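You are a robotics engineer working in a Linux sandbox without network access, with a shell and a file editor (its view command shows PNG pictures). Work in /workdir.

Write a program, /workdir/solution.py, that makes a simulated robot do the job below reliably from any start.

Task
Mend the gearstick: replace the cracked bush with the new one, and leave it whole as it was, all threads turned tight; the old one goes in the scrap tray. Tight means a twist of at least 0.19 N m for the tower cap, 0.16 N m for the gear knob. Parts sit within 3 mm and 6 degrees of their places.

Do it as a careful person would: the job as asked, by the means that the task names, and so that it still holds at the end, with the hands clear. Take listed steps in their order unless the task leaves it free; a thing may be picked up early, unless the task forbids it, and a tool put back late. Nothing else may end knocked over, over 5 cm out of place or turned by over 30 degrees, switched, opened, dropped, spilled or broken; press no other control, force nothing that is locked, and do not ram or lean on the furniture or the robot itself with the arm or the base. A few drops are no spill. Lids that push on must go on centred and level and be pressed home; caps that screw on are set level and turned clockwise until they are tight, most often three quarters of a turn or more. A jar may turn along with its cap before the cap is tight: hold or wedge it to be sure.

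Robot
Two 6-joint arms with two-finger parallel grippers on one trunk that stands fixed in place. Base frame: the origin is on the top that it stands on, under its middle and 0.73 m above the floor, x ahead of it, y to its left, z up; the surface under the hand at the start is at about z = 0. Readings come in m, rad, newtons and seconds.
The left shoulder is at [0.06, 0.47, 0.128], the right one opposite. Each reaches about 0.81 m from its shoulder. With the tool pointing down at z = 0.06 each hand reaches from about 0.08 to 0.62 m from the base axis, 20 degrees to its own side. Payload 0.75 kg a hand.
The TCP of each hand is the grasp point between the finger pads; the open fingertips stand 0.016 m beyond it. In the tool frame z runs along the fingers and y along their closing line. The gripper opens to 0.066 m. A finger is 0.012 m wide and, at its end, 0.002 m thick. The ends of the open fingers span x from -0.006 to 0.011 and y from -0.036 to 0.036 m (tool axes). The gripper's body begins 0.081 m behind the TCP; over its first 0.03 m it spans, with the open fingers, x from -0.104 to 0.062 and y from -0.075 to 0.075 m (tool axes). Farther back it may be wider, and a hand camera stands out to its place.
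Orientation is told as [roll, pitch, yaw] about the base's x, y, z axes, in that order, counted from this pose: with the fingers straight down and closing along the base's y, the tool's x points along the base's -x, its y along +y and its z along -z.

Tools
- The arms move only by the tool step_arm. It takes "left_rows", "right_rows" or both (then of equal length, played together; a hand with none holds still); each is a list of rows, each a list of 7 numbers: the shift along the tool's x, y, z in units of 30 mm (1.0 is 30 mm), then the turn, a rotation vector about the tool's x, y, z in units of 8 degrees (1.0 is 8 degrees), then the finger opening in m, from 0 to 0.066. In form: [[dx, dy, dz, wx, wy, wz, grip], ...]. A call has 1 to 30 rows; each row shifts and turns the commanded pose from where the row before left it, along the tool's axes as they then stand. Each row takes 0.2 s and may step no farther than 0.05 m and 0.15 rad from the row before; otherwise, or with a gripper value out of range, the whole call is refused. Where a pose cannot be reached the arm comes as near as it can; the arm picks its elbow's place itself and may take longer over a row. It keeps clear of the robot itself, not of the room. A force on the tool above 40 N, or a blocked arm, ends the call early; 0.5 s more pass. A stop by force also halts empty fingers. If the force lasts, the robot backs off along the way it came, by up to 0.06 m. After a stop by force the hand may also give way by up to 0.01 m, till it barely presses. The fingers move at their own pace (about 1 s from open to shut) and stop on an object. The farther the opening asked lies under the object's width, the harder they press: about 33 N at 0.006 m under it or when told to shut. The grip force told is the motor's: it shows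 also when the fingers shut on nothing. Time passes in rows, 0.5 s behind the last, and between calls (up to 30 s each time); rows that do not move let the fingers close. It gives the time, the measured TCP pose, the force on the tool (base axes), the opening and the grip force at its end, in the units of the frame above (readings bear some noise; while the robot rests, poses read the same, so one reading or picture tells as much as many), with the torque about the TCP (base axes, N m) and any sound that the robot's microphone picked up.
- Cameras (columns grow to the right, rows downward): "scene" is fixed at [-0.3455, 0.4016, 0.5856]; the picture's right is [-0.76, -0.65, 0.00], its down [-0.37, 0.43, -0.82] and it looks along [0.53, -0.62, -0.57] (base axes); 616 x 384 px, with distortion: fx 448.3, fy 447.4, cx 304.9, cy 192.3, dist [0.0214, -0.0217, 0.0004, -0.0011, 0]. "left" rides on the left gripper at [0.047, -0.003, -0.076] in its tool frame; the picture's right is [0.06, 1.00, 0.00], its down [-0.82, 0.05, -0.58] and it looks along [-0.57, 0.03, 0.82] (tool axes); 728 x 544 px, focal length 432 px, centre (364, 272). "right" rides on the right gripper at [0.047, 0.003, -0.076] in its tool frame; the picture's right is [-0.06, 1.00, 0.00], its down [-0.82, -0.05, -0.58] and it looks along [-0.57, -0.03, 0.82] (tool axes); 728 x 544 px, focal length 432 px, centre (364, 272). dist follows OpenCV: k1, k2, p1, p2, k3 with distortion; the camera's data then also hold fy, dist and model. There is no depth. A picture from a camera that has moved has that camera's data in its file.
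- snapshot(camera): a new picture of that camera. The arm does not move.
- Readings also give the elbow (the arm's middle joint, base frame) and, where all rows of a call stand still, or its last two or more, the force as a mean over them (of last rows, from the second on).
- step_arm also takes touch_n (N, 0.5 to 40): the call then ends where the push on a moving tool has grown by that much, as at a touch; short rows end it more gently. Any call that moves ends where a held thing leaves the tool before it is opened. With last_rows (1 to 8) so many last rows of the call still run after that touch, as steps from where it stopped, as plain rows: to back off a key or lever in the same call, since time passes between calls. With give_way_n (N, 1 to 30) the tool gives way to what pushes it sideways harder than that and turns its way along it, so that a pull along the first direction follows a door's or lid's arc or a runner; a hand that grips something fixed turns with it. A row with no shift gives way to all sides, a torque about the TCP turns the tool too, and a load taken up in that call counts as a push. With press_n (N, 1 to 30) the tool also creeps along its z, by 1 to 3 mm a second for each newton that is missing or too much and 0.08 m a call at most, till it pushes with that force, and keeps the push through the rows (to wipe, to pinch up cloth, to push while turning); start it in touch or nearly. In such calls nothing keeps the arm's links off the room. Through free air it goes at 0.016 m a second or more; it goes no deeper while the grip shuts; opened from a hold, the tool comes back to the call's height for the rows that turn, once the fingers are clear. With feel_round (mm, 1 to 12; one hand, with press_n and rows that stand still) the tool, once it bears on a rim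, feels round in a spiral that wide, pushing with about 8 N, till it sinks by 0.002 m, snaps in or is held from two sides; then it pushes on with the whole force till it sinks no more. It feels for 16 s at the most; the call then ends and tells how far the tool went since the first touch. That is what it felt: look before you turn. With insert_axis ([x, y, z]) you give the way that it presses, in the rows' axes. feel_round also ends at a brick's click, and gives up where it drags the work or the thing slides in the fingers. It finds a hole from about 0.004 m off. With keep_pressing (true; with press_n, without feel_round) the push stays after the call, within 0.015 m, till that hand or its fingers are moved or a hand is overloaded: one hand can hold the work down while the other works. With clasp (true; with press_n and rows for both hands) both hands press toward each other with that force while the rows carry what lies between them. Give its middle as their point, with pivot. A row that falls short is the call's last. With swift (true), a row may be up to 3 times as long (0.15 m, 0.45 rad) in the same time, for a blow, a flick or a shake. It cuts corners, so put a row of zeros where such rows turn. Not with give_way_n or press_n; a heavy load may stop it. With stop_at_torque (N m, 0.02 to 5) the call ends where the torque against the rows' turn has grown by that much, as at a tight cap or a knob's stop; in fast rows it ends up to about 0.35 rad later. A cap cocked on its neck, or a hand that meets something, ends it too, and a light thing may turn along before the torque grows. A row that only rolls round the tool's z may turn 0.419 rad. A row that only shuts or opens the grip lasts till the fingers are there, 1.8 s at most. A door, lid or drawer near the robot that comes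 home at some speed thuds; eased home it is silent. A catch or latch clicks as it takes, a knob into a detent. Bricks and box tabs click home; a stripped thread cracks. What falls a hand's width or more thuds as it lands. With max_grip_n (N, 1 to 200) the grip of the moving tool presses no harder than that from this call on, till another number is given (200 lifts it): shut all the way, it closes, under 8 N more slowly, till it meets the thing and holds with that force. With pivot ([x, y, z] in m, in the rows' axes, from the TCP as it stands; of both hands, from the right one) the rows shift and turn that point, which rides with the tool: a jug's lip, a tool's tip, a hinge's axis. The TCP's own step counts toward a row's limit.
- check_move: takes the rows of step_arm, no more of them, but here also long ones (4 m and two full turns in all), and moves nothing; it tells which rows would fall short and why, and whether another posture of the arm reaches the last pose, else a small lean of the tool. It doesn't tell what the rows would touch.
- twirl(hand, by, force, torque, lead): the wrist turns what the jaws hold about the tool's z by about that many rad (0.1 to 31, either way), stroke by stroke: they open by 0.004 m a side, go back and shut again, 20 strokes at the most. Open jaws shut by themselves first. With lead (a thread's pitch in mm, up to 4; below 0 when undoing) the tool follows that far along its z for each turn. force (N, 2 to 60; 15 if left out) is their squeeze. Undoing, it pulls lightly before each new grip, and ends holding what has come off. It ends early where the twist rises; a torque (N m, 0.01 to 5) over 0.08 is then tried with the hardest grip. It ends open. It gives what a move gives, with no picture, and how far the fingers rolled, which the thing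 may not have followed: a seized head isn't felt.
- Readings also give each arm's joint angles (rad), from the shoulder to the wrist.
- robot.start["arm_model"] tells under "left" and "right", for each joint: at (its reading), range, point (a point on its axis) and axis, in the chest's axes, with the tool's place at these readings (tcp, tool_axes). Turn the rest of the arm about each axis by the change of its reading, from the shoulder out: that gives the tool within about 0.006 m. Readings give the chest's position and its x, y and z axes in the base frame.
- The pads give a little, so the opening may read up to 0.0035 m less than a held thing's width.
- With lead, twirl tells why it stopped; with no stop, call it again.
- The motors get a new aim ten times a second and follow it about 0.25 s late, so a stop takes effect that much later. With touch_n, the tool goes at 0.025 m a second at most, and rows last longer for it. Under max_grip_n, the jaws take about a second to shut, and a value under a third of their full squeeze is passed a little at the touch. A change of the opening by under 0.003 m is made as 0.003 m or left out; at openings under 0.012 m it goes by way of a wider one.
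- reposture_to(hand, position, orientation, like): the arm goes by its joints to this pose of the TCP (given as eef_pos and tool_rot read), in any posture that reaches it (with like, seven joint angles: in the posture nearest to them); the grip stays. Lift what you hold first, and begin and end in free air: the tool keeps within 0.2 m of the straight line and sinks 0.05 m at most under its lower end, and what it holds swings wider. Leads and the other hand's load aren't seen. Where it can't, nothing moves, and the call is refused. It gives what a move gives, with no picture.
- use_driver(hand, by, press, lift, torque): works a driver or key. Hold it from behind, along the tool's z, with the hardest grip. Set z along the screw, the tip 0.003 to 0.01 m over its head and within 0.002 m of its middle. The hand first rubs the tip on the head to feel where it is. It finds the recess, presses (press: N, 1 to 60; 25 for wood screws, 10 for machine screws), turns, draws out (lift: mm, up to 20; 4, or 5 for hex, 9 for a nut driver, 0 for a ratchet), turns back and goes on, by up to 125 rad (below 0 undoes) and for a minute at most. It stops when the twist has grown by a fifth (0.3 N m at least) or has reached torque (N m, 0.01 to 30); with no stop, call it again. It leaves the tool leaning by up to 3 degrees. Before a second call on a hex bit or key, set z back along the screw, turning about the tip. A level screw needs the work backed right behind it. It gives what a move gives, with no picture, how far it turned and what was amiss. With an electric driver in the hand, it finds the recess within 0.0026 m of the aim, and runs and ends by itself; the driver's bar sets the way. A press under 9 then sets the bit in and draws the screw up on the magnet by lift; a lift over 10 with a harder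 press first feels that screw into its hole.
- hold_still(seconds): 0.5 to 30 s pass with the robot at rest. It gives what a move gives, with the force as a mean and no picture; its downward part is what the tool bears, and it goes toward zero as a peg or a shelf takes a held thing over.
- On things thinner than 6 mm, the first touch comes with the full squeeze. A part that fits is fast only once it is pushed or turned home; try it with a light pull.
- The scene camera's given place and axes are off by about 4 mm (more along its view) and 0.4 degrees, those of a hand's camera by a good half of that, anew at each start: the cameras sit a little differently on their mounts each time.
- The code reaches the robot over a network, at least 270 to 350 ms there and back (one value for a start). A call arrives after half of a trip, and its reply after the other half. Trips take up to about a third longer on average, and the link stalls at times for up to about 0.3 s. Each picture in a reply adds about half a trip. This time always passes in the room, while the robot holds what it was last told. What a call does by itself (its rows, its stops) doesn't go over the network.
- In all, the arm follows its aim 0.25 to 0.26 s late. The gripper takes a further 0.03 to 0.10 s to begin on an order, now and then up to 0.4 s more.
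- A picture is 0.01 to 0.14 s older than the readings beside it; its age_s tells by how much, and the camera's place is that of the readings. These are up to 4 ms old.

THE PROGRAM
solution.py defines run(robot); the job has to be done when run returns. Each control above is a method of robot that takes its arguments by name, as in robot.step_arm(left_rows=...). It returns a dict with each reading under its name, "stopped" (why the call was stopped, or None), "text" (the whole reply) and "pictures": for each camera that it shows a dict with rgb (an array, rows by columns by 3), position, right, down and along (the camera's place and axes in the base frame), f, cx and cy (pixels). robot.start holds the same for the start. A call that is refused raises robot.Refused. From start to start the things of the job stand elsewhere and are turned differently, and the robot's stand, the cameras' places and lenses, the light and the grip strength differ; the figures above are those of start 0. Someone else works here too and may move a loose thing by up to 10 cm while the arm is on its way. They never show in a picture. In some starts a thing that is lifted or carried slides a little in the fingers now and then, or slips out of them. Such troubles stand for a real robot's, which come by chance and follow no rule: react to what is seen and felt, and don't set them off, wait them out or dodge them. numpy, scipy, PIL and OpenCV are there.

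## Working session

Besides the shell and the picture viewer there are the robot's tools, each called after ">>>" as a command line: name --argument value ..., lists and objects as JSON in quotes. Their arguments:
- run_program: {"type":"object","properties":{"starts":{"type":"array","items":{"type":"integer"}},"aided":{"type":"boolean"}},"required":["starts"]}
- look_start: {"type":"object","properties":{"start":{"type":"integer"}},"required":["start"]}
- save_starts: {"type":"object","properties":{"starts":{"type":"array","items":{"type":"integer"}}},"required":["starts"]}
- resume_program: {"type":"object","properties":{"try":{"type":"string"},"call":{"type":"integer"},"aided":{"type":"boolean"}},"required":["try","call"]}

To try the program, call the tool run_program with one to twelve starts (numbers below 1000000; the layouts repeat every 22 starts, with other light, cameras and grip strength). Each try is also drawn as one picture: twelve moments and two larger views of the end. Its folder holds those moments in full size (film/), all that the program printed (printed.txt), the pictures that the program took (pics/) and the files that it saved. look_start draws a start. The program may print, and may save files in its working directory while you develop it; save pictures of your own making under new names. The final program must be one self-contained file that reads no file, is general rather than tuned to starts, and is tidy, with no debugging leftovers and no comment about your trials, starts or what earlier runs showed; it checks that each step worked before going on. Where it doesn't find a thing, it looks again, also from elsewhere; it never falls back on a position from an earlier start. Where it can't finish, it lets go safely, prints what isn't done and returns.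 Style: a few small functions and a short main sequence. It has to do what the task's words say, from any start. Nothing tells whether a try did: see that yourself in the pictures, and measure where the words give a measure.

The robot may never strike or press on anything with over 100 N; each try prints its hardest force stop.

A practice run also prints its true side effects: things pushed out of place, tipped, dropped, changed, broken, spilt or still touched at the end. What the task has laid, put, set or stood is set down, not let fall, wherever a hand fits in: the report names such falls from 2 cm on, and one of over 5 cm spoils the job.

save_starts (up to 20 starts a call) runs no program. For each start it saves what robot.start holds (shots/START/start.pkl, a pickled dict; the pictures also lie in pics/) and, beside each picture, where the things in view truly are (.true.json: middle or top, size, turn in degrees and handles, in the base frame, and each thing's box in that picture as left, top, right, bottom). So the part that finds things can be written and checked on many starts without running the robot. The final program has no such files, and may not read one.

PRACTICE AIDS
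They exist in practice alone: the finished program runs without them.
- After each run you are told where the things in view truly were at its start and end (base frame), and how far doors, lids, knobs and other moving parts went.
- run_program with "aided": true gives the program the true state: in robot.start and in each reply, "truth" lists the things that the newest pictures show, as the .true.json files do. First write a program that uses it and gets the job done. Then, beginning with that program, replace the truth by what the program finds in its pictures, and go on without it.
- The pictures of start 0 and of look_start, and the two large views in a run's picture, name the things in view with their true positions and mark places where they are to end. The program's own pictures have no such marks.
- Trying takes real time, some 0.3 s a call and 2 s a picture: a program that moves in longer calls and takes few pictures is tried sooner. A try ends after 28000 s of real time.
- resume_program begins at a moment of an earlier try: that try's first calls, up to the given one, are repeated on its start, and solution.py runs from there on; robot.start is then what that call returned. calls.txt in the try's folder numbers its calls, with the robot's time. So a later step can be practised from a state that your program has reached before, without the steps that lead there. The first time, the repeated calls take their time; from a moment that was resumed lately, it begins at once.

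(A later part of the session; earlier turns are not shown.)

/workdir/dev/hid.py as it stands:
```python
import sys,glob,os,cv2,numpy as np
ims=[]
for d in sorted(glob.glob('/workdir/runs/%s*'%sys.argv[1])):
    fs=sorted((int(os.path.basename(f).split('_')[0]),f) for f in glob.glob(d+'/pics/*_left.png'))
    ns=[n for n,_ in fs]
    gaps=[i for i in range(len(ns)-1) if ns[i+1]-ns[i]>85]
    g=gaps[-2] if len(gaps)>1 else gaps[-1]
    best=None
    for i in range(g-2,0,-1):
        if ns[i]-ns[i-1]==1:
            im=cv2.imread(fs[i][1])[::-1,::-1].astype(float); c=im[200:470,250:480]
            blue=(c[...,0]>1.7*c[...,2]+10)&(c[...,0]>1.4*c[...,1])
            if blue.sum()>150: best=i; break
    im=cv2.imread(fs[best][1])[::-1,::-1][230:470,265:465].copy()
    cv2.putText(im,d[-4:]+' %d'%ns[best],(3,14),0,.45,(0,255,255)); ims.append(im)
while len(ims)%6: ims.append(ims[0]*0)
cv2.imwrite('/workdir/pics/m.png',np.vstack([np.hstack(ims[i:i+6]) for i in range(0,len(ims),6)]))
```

View /workdir/pics/m.png

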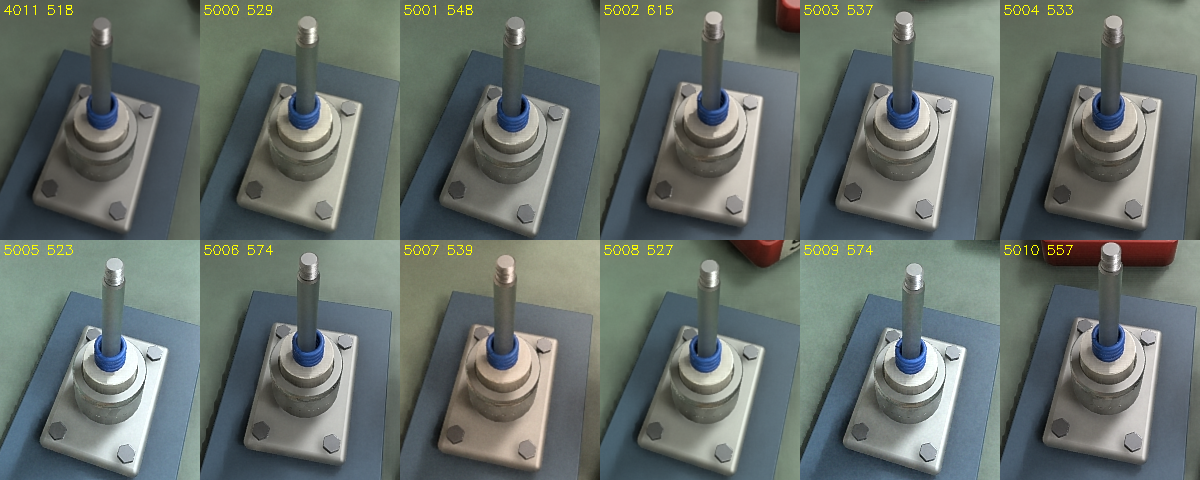

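>>> run_program --starts '[5011,5012,5013,5014,5015,5016,5017,5018,5019,5020,5021]'

```text
start 5011: the program ran to its end; ended at 1404 s after 954 calls; force stops 0; side effects: none; picture: runs/082_start5011/film.png
truly, at the start (base frame, m): gearstick middle [0.18, 0.035, 0.031], turned -90.0 degrees; new bush middle [0.136, 0.225, 0.019], turned -45.0 degrees; lever gaiter middle [0.18, 0.035, 0.113], turned -90.0 degrees; tower cap middle [0.18, 0.035, 0.077], turned -90.0 degrees; gear knob middle [0.18, 0.035, 0.169], turned -90.0 degrees; scrap tray top [0.187, -0.178, 0.004], turned 62.0 degrees; gearstick leaflet middle [0.544, 0.071, 0.133], turned -111.0 degrees; scrap tray middle [0.187, -0.178, 0.018], turned -118.0 degrees; spare parts board middle [0.212, 0.264, 0.005], turned -114.0 degrees; yellow test lead middle [0.353, -0.43, 0.003]; yellow plug middle [0.509, -0.41, 0.007], turned 90.0 degrees; blue test lead middle [0.353, -0.49, 0.003]; yellow plug middle [0.509, -0.45, 0.007], turned 90.0 degrees; red test lead middle [0.353, 0.5, 0.003]; blue plug middle [0.509, -0.47, 0.007], turned 90.0 degrees
truly, at the end (base frame, m): gearstick middle [0.18, 0.036, 0.031], turned -90.0 degrees; gear lever rod middle [0.18, 0.036, 0.093], turned -92.0 degrees; lever gaiter middle [0.179, 0.036, 0.113], turned -94.0 degrees; tower cap middle [0.18, 0.036, 0.077], turned 127.0 degrees; gear knob middle [0.18, 0.036, 0.169], turned 25.0 degrees; cracked bush middle [0.193, -0.174, 0.014], turned -108.0 degrees; scrap tray top [0.187, -0.178, 0.004], turned 62.0 degrees; spare parts board middle [0.212, 0.264, 0.005], turned -114.0 degrees; yellow test lead middle [0.353, -0.43, 0.003]; blue test lead middle [0.353, -0.49, 0.003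]; scrap tray middle [0.187, -0.178, 0.018], turned -118.0 degrees; red test lead middle [0.353, 0.5, 0.003]; yellow plug middle [0.509, -0.41, 0.007], turned 90.0 degrees; green test lead middle [0.353, 0.56, 0.003]; yellow plug middle [0.509, -0.45, 0.007], turned 90.0 degrees; blue plug middle [0.509, -0.47, 0.007], turned 90.0 degrees
Trouble (put on the tower cap): the tower cap has slid in the fingers
The gearstick is mended.

start 5012: the program ran to its end; ended at 1317 s after 942 calls; force stops 0; side effects: none; picture: runs/082_start5012/film.png
truly, at the start (base frame, m): gearstick middle [0.18, 0.035, 0.031], turned -90.0 degrees; new bush middle [0.164, 0.25, 0.019], turned -163.0 degrees; lever gaiter middle [0.18, 0.035, 0.113], turned -90.0 degrees; tower cap middle [0.18, 0.035, 0.077], turned -90.0 degrees; gear knob middle [0.18, 0.035, 0.169], turned -90.0 degrees; scrap tray top [0.081, -0.245, 0.004], turned 90.0 degrees; gearstick leaflet middle [0.53, 0.084, 0.133], turned -72.0 degrees; spare parts board middle [0.216, 0.276, 0.005], turned -60.0 degrees; scrap tray middle [0.081, -0.245, 0.018], turned -90.0 degrees; yellow test lead middle [0.353, -0.43, 0.003]; blue test lead middle [0.353, -0.49, 0.003]; yellow plug middle [0.509, -0.45, 0.007], turned 90.0 degrees; blue plug middle [0.509, -0.47, 0.007], turned 90.0 degrees
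truly, at the end (base frame, m): gearstick middle [0.178, 0.037, 0.031], turned -91.0 degrees; gear lever rod middle [0.178, 0.037, 0.093], turned -92.0 degrees; lever gaiter middle [0.178, 0.037, 0.113], turned -87.0 degrees; tower cap middle [0.178, 0.037, 0.077], turned 126.0 degrees; gear knob middle [0.178, 0.037, 0.169], turned 104.0 degrees; cracked bush middle [0.081, -0.222, 0.014], turned -77.0 degrees; scrap tray top [0.081, -0.245, 0.004], turned 90.0 degrees; spare parts board middle [0.216, 0.276, 0.005], turned -60.0 degrees; yellow test lead middle [0.353, -0.43, 0.003]; blue test lead middle [0.353, -0.49, 0.003]; red test lead middle [0.353, 0.5, 0.003]; scrap tray middle [0.081, -0.245, 0.018], turned -90.0 degrees; yellow plug middle [0.509, -0.41, 0.007], turned 90.0 degrees; green test lead middle [0.353, 0.56, 0.003]; yellow plug middle [0.509, -0.45, 0.007], turned 90.0 degrees; blue plug middle [0.509, -0.47, 0.007], turned 90.0 degrees
The gearstick is mended.

start 5013: the program ran to its end; ended at 1634 s after 1083 calls; force stops 0; side effects: none; picture: runs/082_start5013/film.png
truly, at the start (base frame, m): gearstick middle [0.13, -0.015, 0.031], turned -90.0 degrees; new bush middle [0.019, 0.123, 0.016], turned 79.0 degrees; lever gaiter middle [0.13, -0.015, 0.113], turned -90.0 degrees; tower cap middle [0.13, -0.015, 0.077], turned -90.0 degrees; gear knob middle [0.13, -0.015, 0.169], turned -90.0 degrees; scrap tray top [0.026, -0.211, 0.004], turned 88.0 degrees; gearstick leaflet middle [0.503, 0.071, 0.133], turned -87.0 degrees; yellow test lead middle [0.303, -0.48, 0.003]; blue test lead middle [0.303, -0.54, 0.003]; yellow plug middle [0.459, -0.46, 0.007], turned 90.0 degrees; yellow plug middle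 [0.459, -0.5, 0.007], turned 90.0 degrees; blue plug middle [0.459, -0.52, 0.007], turned 90.0 degrees; spare parts board middle [0.094, 0.236, 0.005], turned -81.0 degrees; blue plug middle [0.459, -0.56, 0.007], turned 90.0 degrees; scrap tray middle [0.026, -0.211, 0.018], turned -92.0 degrees
truly, at the end (base frame, m): gearstick middle [0.129, -0.012, 0.031], turned -90.0 degrees; gear lever rod middle [0.129, -0.012, 0.093], turned -93.0 degrees; lever gaiter middle [0.129, -0.012, 0.113], turned -92.0 degrees; tower cap middle [0.129, -0.012, 0.077], turned 127.0 degrees; gear knob middle [0.129, -0.012, 0.169], turned -88.0 degrees; cracked bush middle [0.027, -0.187, 0.014], turned -81.0 degrees; scrap tray top [0.026, -0.211, 0.004], turned 88.0 degrees; red test lead middle [0.303, 0.45, 0.003]; yellow test lead middle [0.303, -0.48, 0.003]; green test lead middle [0.303, 0.51, 0.003]; red plug middle [0.459, 0.43, 0.007], turned 90.0 degrees; red plug middle [0.459, 0.47, 0.007], turned 90.0 degrees; yellow plug middle [0.459, -0.46, 0.007], turned 90.0 degrees; blue test lead middle [0.303, -0.54, 0.003]; spare parts board middle [0.095, 0.238, 0.005], turned -81.0 degrees; green plug middle [0.459, 0.49, 0.007], turned 90.0 degrees
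Trouble (take off the gear knob): stopped in row 2 (left hand): the held thing left the tool; the commanded pose is now the measured one
The gearstick is mended.

start 5014: the program ran to its end; ended at 1357 s after 958 calls; force stops 0; side effects: none; picture: runs/082_start5014/film.png
truly, at the start (base frame, m): gearstick middle [0.13, -0.015, 0.031], turned -90.0 degrees; gear lever rod middle [0.13, -0.015, 0.093], turned -90.0 degrees; new bush middle [0.114, 0.227, 0.019], turned 158.0 degrees; lever gaiter middle [0.13, -0.015, 0.113], turned -90.0 degrees; tower cap middle [0.13, -0.015, 0.077], turned -90.0 degrees; gear knob middle [0.13, -0.015, 0.169], turned -90.0 degrees; scrap tray top [0.099, -0.231, 0.004], turned 62.0 degrees; gearstick leaflet middle [0.487, -0.057, 0.133], turned -71.0 degrees; yellow plug middle [0.459, -0.46, 0.007], turned 90.0 degrees; yellow test lead middle [0.303, -0.48, 0.003]; yellow plug middle [0.459, -0.5, 0.007], turned 90.0 degrees; blue plug middle [0.459, -0.52, 0.007], turned 90.0 degrees; blue test lead middle [0.303, -0.54, 0.003]; scrap tray middle [0.099, -0.231, 0.018], turned -118.0 degrees; blue plug middle [0.459, -0.56, 0.007], turned 90.0 degrees; spare parts board middle [0.069, 0.244, 0.005], turned -93.0 degrees
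truly, at the end (base frame, m): gearstick middle [0.13, -0.012, 0.031], turned -90.0 degrees; gear lever rod middle [0.13, -0.012, 0.093], turned -92.0 degrees; lever gaiter middle [0.13, -0.011, 0.113], turned -88.0 degrees; tower cap middle [0.13, -0.012, 0.077], turned 133.0 degrees; gear knob middle [0.13, -0.012, 0.169], turned 27.0 degrees; cracked bush middle [0.111, -0.214, 0.014], turned -96.0 degrees; scrap tray top [0.099, -0.231, 0.004], turned 62.0 degrees; yellow test lead middle [0.303, -0.48, 0.003]; yellow plug middle [0.459, -0.46, 0.007], turned 90.0 degrees; scrap tray middle [0.099, -0.231, 0.018], turned -118.0 degrees; blue test lead middle [0.303, -0.54, 0.003]; spare parts board middle [0.069, 0.244, 0.005], turned -93.0 degrees; yellow plug middle [0.459, -0.5, 0.007], turned 90.0 degrees; blue plug middle [0.459, -0.52, 0.007], turned 90.0 degrees; gearstick leaflet middle [0.487, -0.057, 0.133], turned -71.0 degrees; blue plug middle [0.459, -0.56, 0.007], turned 90.0 degrees
Trouble (take off the gaiter): stopped in row 2 (left hand): the held thing left the tool; the commanded pose is now the measured one
The gearstick is mended.

start 5015: the program ran to its end; ended at 1745 s after 1120 calls; force stops 0; side effects: none; picture: runs/082_start5015/film.png
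truly, at the start (base frame, m): gearstick middle [0.18, 0.035, 0.031], turned -90.0 degrees; new bush middle [0.177, 0.195, 0.019], turned -112.0 degrees; lever gaiter middle [0.18, 0.035, 0.113], turned -90.0 degrees; tower cap middle [0.18, 0.035, 0.077], turned -90.0 degrees; gear knob middle [0.18, 0.035, 0.169], turned -90.0 degrees; scrap tray top [0.198, -0.151, 0.004], turned 80.0 degrees; scrap tray middle [0.198, -0.151, 0.018], turned -100.0 degrees; gearstick leaflet middle [0.528, -0.04, 0.133], turned -92.0 degrees; spare parts board middle [0.128, 0.261, 0.005], turned -87.0 degrees; yellow test lead middle [0.353, -0.43, 0.003]; yellow plug middle [0.509, -0.41, 0.007], turned 90.0 degrees; blue test lead middle [0.353, -0.49, 0.003]; yellow plug middle [0.509, -0.45, 0.007], turned 90.0 degrees; blue plug middle [0.509, -0.47, 0.007], turned 90.0 degrees
truly, at the end (base frame, m): gearstick middle [0.18, 0.035, 0.031], turned -90.0 degrees; gear lever rod middle [0.18, 0.035, 0.093], turned -92.0 degrees; lever gaiter middle [0.18, 0.035, 0.113], turned -83.0 degrees; tower cap middle [0.18, 0.035, 0.077], turned 135.0 degrees; gear knob middle [0.18, 0.035, 0.169], turned -68.0 degrees; cracked bush middle [0.2, -0.142, 0.014], turned -107.0 degrees; scrap tray top [0.198, -0.151, 0.004], turned 80.0 degrees; yellow test lead middle [0.353, -0.43, 0.003]; blue test lead middle [0.353, -0.49, 0.003]; spare parts board middle [0.128, 0.261, 0.005], turned -87.0 degrees; scrap tray middle [0.198, -0.151, 0.018], turned -100.0 degrees; yellow plug middle [0.509, -0.41, 0.007], turned 90.0 degrees; yellow plug middle [0.509, -0.45, 0.007], turned 90.0 degrees; blue plug middle [0.509, -0.47, 0.007], turned 90.0 degrees; blue plug middle [0.509,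 -0.51, 0.007], turned 90.0 degrees; gearstick leaflet middle [0.528, -0.04, 0.133], turned -92.0 degrees
Trouble (put on the spring): the spring has slid in the fingers
Trouble (put on the gaiter): stopped in row 7 (left hand): the held thing left the tool; the commanded pose is now the measured one
Trouble (put on the gear knob): stopped in row 7 (left hand): the held thing left the tool; the commanded pose is now the measured one
The gearstick is mended.

start 5016: the program ran to its end; ended at 1441 s after 965 calls; force stops 0; side effects: none; picture: runs/082_start5016/film.png
truly, at the start (base frame, m): gearstick middle [0.18, -0.015, 0.031], turned -90.0 degrees; gear lever rod middle [0.18, -0.015, 0.093], turned -90.0 degrees; new bush middle [0.116, 0.21, 0.019], turned -60.0 degrees; lever gaiter middle [0.18, -0.015, 0.113], turned -90.0 degrees; tower cap middle [0.18, -0.015, 0.077], turned -90.0 degrees; gear knob middle [0.18, -0.015, 0.169], turned -90.0 degrees; scrap tray top [0.156, -0.307, 0.004], turned 64.0 degrees; yellow test lead middle [0.353, -0.48, 0.003]; blue test lead middle [0.353, -0.54, 0.003]; yellow plug middle [0.509, -0.46, 0.007], turned 90.0 degrees; yellow plug middle [0.509, -0.5, 0.007], turned 90.0 degrees; blue plug middle [0.509, -0.52, 0.007], turned 90.0 degrees; blue plug middle [0.509, -0.56, 0.007], turned 90.0 degrees; gearstick leaflet middle [0.549, -0.11, 0.133], turned -78.0 degrees; spare parts board middle [0.176, 0.254, 0.005], turned -69.0 degrees; scrap tray middle [0.156, -0.307, 0.018], turned -116.0 degrees
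truly, at the end (base frame, m): gearstick middle [0.181, -0.01, 0.031], turned -88.0 degrees; gear lever rod middle [0.181, -0.01, 0.093], turned -90.0 degrees; lever gaiter middle [0.181, -0.01, 0.113], turned -87.0 degrees; tower cap middle [0.181, -0.01, 0.077], turned 139.0 degrees; gear knob middle [0.181, -0.01, 0.169], turned 1.0 degrees; cracked bush middle [0.165, -0.288, 0.014], turned -104.0 degrees; scrap tray top [0.156, -0.307, 0.004], turned 64.0 degrees; scrap tray middle [0.156, -0.307, 0.018], turned -116.0 degrees; spare parts board middle [0.176, 0.254, 0.005], turned -69.0 degrees; yellow test lead middle [0.353, -0.48, 0.003]; blue test lead middle [0.353, -0.54, 0.003]; yellow plug middle [0.509, -0.46, 0.007], turned 90.0 degrees; yellow plug middle [0.509, -0.5, 0.007], turned 90.0 degrees; blue plug middle [0.509, -0.52, 0.007], turned 90.0 degrees; gearstick leaflet middle [0.549, -0.11, 0.133], turned -78.0 degrees; blue plug middle [0.509, -0.56, 0.007], turned 90.0 degrees
The gearstick is mended.

start 5017: the program ran to its end; ended at 1403 s after 924 calls; force stops 0; side effects: none; picture: runs/082_start5017/film.png
truly, at the start (base frame, m): gearstick middle [0.18, 0.035, 0.031], turned -90.0 degrees; gear lever rod middle [0.18, 0.035, 0.093], turned -90.0 degrees; new bush middle [0.17, 0.272, 0.019], turned 97.0 degrees; lever gaiter middle [0.18, 0.035, 0.113], turned -90.0 degrees; tower cap middle [0.18, 0.035, 0.077], turned -90.0 degrees; gear knob middle [0.18, 0.035, 0.169], turned -90.0 degrees; scrap tray top [0.192, -0.195, 0.004], turned 119.0 degrees; gearstick leaflet middle [0.519, 0.127, 0.133], turned -75.0 degrees; scrap tray middle [0.192, -0.195, 0.018], turned -61.0 degrees; spare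 parts board middle [0.138, 0.259, 0.005], turned -68.0 degrees; yellow test lead middle [0.353, -0.43, 0.003]; yellow plug middle [0.509, -0.41, 0.007], turned 90.0 degrees; red test lead middle [0.353, 0.5, 0.003]; blue test lead middle [0.353, -0.49, 0.003]; yellow plug middle [0.509, -0.45, 0.007], turned 90.0 degrees
truly, at the end (base frame, m): gearstick middle [0.179, 0.038, 0.031], turned -90.0 degrees; gear lever rod middle [0.179, 0.038, 0.093], turned -91.0 degrees; lever gaiter middle [0.179, 0.038, 0.113], turned -89.0 degrees; tower cap middle [0.179, 0.038, 0.077], turned 138.0 degrees; gear knob middle [0.179, 0.038, 0.169], turned 34.0 degrees; cracked bush middle [0.183, -0.191, 0.014], turned -104.0 degrees; scrap tray top [0.192, -0.195, 0.004], turned 119.0 degrees; yellow test lead middle [0.353, -0.43, 0.003]; spare parts board middle [0.138, 0.259, 0.005], turned -68.0 degrees; scrap tray middle [0.192, -0.195, 0.018], turned -61.0 degrees; blue test lead middle [0.353, -0.49, 0.003]; red test lead middle [0.353, 0.5, 0.003]; yellow plug middle [0.509, -0.41, 0.007], turned 90.0 degrees; green test lead middle [0.353, 0.56, 0.003]; yellow plug middle [0.509, -0.45, 0.007], turned 90.0 degrees; gearstick leaflet middle [0.519, 0.127, 0.133], turned -75.0 degrees
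The gearstick is mended.

start 5018: the program ran to its end; ended at 1539 s after 1031 calls; force stops 0; side effects: none; picture: runs/082_start5018/film.png
truly, at the start (base frame, m): gearstick middle [0.18, -0.015, 0.031], turned -90.0 degrees; gear lever rod middle [0.18, -0.015, 0.093], turned -90.0 degrees; new bush middle [0.217, 0.126, 0.016], turned 93.0 degrees; lever gaiter middle [0.18, -0.015, 0.113], turned -90.0 degrees; tower cap middle [0.18, -0.015, 0.077], turned -90.0 degrees; gear knob middle [0.18, -0.015, 0.169], turned -90.0 degrees; yellow test lead middle [0.353, -0.48, 0.003]; blue test lead middle [0.353, -0.54, 0.003]; yellow plug middle [0.509, -0.46, 0.007], turned 90.0 degrees; yellow plug middle [0.509, -0.5, 0.007], turned 90.0 degrees; gearstick leaflet middle [0.529, -0.07, 0.133], turned -73.0 degrees; blue plug middle [0.509, -0.52, 0.007], turned 90.0 degrees; blue plug middle [0.509, -0.56, 0.007], turned 90.0 degrees; spare parts board middle [0.129, 0.208, 0.005], turned -68.0 degrees; scrap tray middle [0.106, -0.28, 0.018], turned -81.0 degrees
truly, at the end (base frame, m): gearstick middle [0.179, -0.012, 0.031], turned -90.0 degrees; gear lever rod middle [0.179, -0.012, 0.093], turned -89.0 degrees; lever gaiter middle [0.179, -0.011, 0.113], turned -92.0 degrees; tower cap middle [0.179, -0.012, 0.077], turned 140.0 degrees; gear knob middle [0.179, -0.012, 0.169], turned 29.0 degrees; cracked bush middle [0.106, -0.256, 0.014], turned -90.0 degrees; scrap tray top [0.106, -0.28, 0.004], turned 99.0 degrees; yellow test lead middle [0.353, -0.48, 0.003]; scrap tray middle [0.106, -0.28, 0.018], turned -81.0 degrees; spare parts board middle [0.129, 0.208, 0.005], turned -68.0 degrees; blue test lead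 middle [0.353, -0.54, 0.003]; yellow plug middle [0.509, -0.46, 0.007], turned 90.0 degrees; yellow plug middle [0.509, -0.5, 0.007], turned 90.0 degrees; blue plug middle [0.509, -0.52, 0.007], turned 90.0 degrees; gearstick leaflet middle [0.529, -0.07, 0.133], turned -73.0 degrees; blue plug middle [0.509, -0.56, 0.007], turned 90.0 degrees
Trouble (put on the new bush): the new bush has slid in the fingers
The gearstick is mended.

start 5019: the program ran to its end; ended at 1410 s after 954 calls; force stops 0; side effects: none; picture: runs/082_start5019/film.png
truly, at the start (base frame, m): gearstick middle [0.13, 0.035, 0.031], turned -90.0 degrees; gear lever rod middle [0.13, 0.035, 0.093], turned -90.0 degrees; new bush middle [0.018, 0.206, 0.019], turned -70.0 degrees; lever gaiter middle [0.13, 0.035, 0.113], turned -90.0 degrees; tower cap middle [0.13, 0.035, 0.077], turned -90.0 degrees; gear knob middle [0.13, 0.035, 0.169], turned -90.0 degrees; scrap tray top [0.028, -0.192, 0.004], turned 77.0 degrees; gearstick leaflet middle [0.485, 0.107, 0.133], turned -74.0 degrees; spare parts board middle [0.114, 0.256, 0.005], turned -89.0 degrees; scrap tray middle [0.028, -0.192, 0.018], turned -103.0 degrees; yellow test lead middle [0.303, -0.43, 0.003]; yellow plug middle [0.459, -0.41, 0.007], turned 90.0 degrees; yellow plug middle [0.459, -0.45, 0.007], turned 90.0 degrees; red plug middle [0.459, 0.48, 0.007], turned 90.0 degrees; blue test lead middle [0.303, -0.49, 0.003]; blue plug middle [0.459, -0.47, 0.007], turned 90.0 degrees
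truly, at the end (base frame, m): gearstick middle [0.133, 0.043, 0.031], turned -87.0 degrees; gear lever rod middle [0.133, 0.043, 0.093], turned -87.0 degrees; lever gaiter middle [0.132, 0.044, 0.113], turned -85.0 degrees; tower cap middle [0.133, 0.043, 0.077], turned 46.0 degrees; gear knob middle [0.133, 0.043, 0.169], turned 28.0 degrees; cracked bush middle [0.034, -0.17, 0.014], turned -75.0 degrees; scrap tray top [0.028, -0.192, 0.004], turned 77.0 degrees; yellow test lead middle [0.303, -0.43, 0.003]; blue test lead middle [0.303, -0.49, 0.003]; yellow plug middle [0.459, -0.41, 0.007], turned 90.0 degrees; spare parts board middle [0.114, 0.256, 0.005], turned -89.0 degrees; yellow plug middle [0.459, -0.45, 0.007], turned 90.0 degrees; blue plug middle [0.459, -0.47, 0.007], turned 90.0 degrees; gearstick leaflet middle [0.485, 0.107, 0.133], turned -74.0 degrees; blue plug middle [0.459, -0.51, 0.007], turned 90.0 degrees; scrap tray middle [0.028, -0.192, 0.018], turned -103.0 degrees
The gearstick is mended.

start 5020: the program ran to its end; ended at 1471 s after 1007 calls; force stops 0; side effects: none; picture: runs/082_start5020/film.png
truly, at the start (base frame, m): gearstick middle [0.18, 0.035, 0.031], turned -90.0 degrees; new bush middle [0.107, 0.165, 0.015], turned -35.0 degrees; lever gaiter middle [0.18, 0.035, 0.113], turned -90.0 degrees; tower cap middle [0.18, 0.035, 0.077], turned -90.0 degrees; gear knob middle [0.18, 0.035, 0.169], turned -90.0 degrees; scrap tray top [0.146, -0.264, 0.004], turned 95.0 degrees; spare parts board middle [0.199, 0.273, 0.005], turned -77.0 degrees; gearstick leaflet middle [0.565, -0.017, 0.133], turned -107.0 degrees; scrap tray middle [0.146, -0.264, 0.018], turned -85.0 degrees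; yellow test lead middle [0.353, -0.43, 0.003]; blue test lead middle [0.353, -0.49, 0.003]; red test lead middle [0.353, 0.5, 0.003]; yellow plug middle [0.509, -0.45, 0.007], turned 90.0 degrees
truly, at the end (base frame, m): gearstick middle [0.177, 0.038, 0.031], turned -92.0 degrees; gear lever rod middle [0.177, 0.038, 0.093], turned -94.0 degrees; lever gaiter middle [0.177, 0.039, 0.113], turned -85.0 degrees; tower cap middle [0.177, 0.038, 0.077], turned 126.0 degrees; gear knob middle [0.177, 0.038, 0.169], turned 23.0 degrees; cracked bush middle [0.147, -0.239, 0.014], turned -95.0 degrees; scrap tray top [0.146, -0.264, 0.004], turned 95.0 degrees; spare parts board middle [0.199, 0.273, 0.005], turned -77.0 degrees; yellow test lead middle [0.353, -0.43, 0.003]; scrap tray middle [0.146, -0.264, 0.018], turned -85.0 degrees; blue test lead middle [0.353, -0.49, 0.003]; red test lead middle [0.353, 0.5, 0.003]; yellow plug middle [0.509, -0.41, 0.007], turned 90.0 degrees; green test lead middle [0.353, 0.56, 0.003]; yellow plug middle [0.509, -0.45, 0.007], turned 90.0 degrees; blue plug middle [0.509, -0.47, 0.007], turned 90.0 degrees
Trouble (take off the gaiter): stopped in row 1 (left hand): the held thing left the tool; the commanded pose is now the measured one
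Trouble (take off the gaiter): stopped in row 2 (left hand): the held thing left the tool; the commanded pose is now the measured one
Trouble (put on the tower cap): the tower cap has slid in the fingers
The gearstick is mended.

start 5021: the program ran to its end; ended at 1564 s after 1061 calls; force stops 0; side effects: none; picture: runs/082_start5021/film.png
truly, at the start (base frame, m): gearstick middle [0.18, 0.035, 0.031], turned -90.0 degrees; gear lever rod middle [0.18, 0.035, 0.093], turned -90.0 degrees; new bush middle [0.047, 0.193, 0.01], turned -48.0 degrees; lever gaiter middle [0.18, 0.035, 0.113], turned -90.0 degrees; tower cap middle [0.18, 0.035, 0.077], turned -90.0 degrees; gear knob middle [0.18, 0.035, 0.169], turned -90.0 degrees; scrap tray top [0.14, -0.181, 0.004], turned 105.0 degrees; gearstick leaflet middle [0.542, -0.066, 0.133], turned -88.0 degrees; scrap tray middle [0.14, -0.181, 0.018], turned -75.0 degrees; spare parts board middle [0.187, 0.26, 0.005], turned -116.0 degrees; yellow test lead middle [0.353, -0.43, 0.003]; yellow plug middle [0.509, -0.41, 0.007], turned 90.0 degrees; blue test lead middle [0.353, -0.49, 0.003]; yellow plug middle [0.509, -0.45, 0.007], turned 90.0 degrees; blue plug middle [0.509, -0.47, 0.007], turned 90.0 degrees; red test lead middle [0.353, 0.5, 0.003]
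truly, at the end (base frame, m): gearstick middle [0.18, 0.04, 0.031], turned -89.0 degrees; gear lever rod middle [0.18, 0.04, 0.093], turned -91.0 degrees; lever gaiter middle [0.18, 0.04, 0.113], turned -87.0 degrees; tower cap middle [0.18, 0.04, 0.077], turned 142.0 degrees; gear knob middle [0.18, 0.04, 0.169], turned 0.0 degrees; cracked bush middle [0.135, -0.168, 0.014], turned -89.0 degrees; scrap tray top [0.14, -0.181, 0.004], turned 105.0 degrees; spare parts board middle [0.187, 0.26, 0.005], turned -116.0 degrees; yellow test lead middle [0.353, -0.43, 0.003]; red test lead middle [0.353, 0.5, 0.003]; blue test lead middle [0.353, -0.49, 0.003]; scrap tray middle [0.14, -0.181, 0.018], turned -75.0 degrees; yellow plug middle [0.509, -0.41, 0.007], turned 90.0 degrees; green test lead middle [0.353, 0.56, 0.003]; yellow plug middle [0.509, -0.45, 0.007], turned 90.0 degrees; red plug middle [0.509, 0.48, 0.007], turned 90.0 degrees
Trouble (take off the gear knob): stopped in row 12 (left hand): the held thing left the tool; the commanded pose is now the measured one
The gearstick is mended.
```

```bash
cd /workdir; python dev/hid.py 082; cmp solution.py runs/082_start5021/solution.py && echo same; grep -n "truth\|open(\|pickle\|imwrite\|print(" solution.py; awk 'length>120' solution.py | wc -l; cat runs/08[12]_*/printed.txt | sed 's/Trouble ([^)]*): //; s/stopped in row [0-9]* ([a-z ]*): //' | sort | uniq -c
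```

```text
same
1183:            print(f'Trouble ({job}): {mishap}')
1209:    print('Not done: ' + ', '.join(undone) if undone else 'The gearstick is mended.')
0
     23 The gearstick is mended.
      1 the gaiter is not as it was seen
      7 the held thing left the tool; the commanded pose is now the measured one
      1 the new bush has slid in the fingers
      1 the spring has slid in the fingers
      1 the spring is not in the fingers
      2 the tower cap has slid in the fingers
```

View /workdir/pics/m.png

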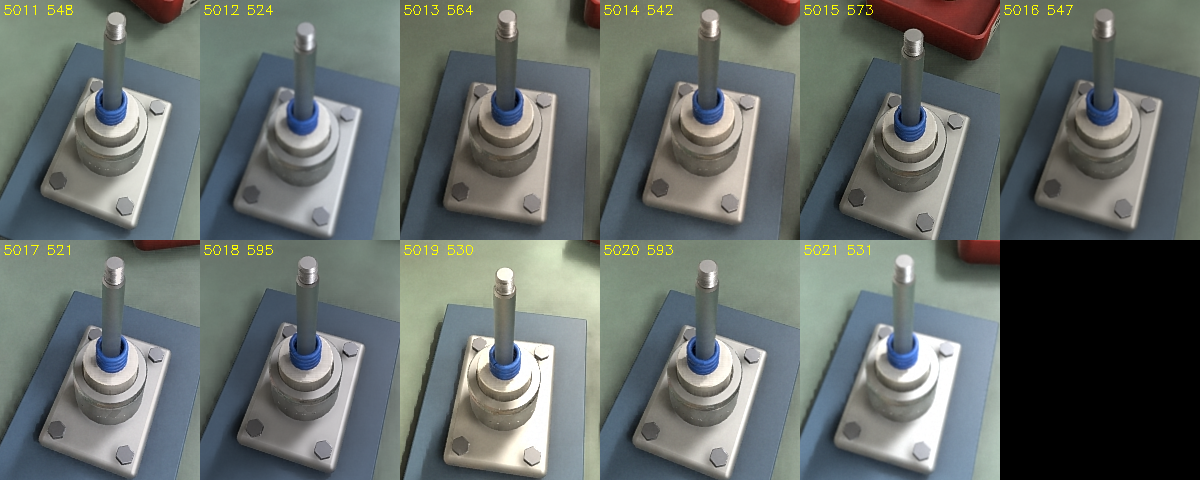

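View /workdir/runs/082_start5015/film.png

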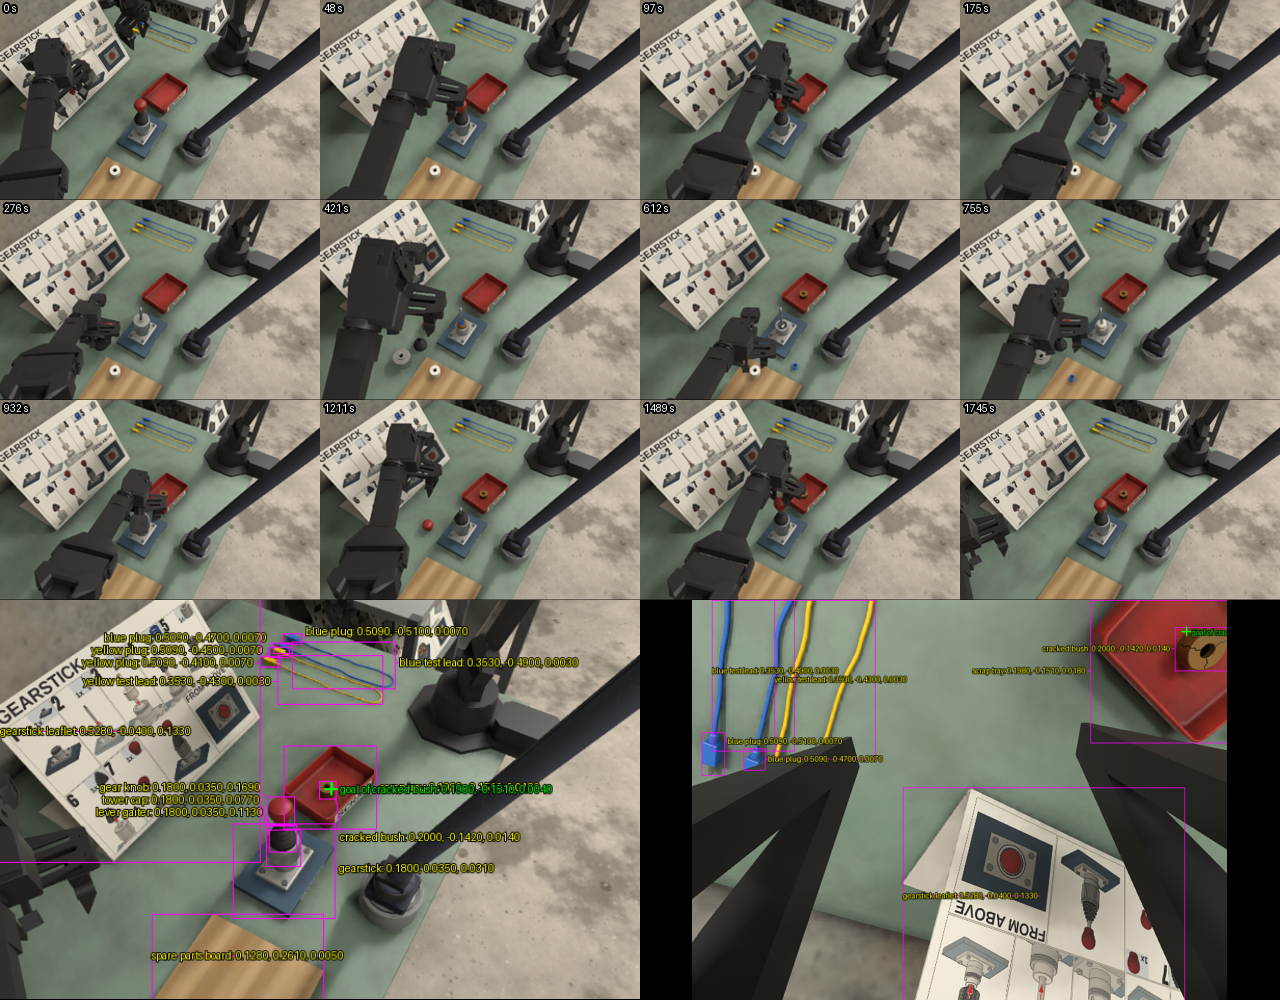

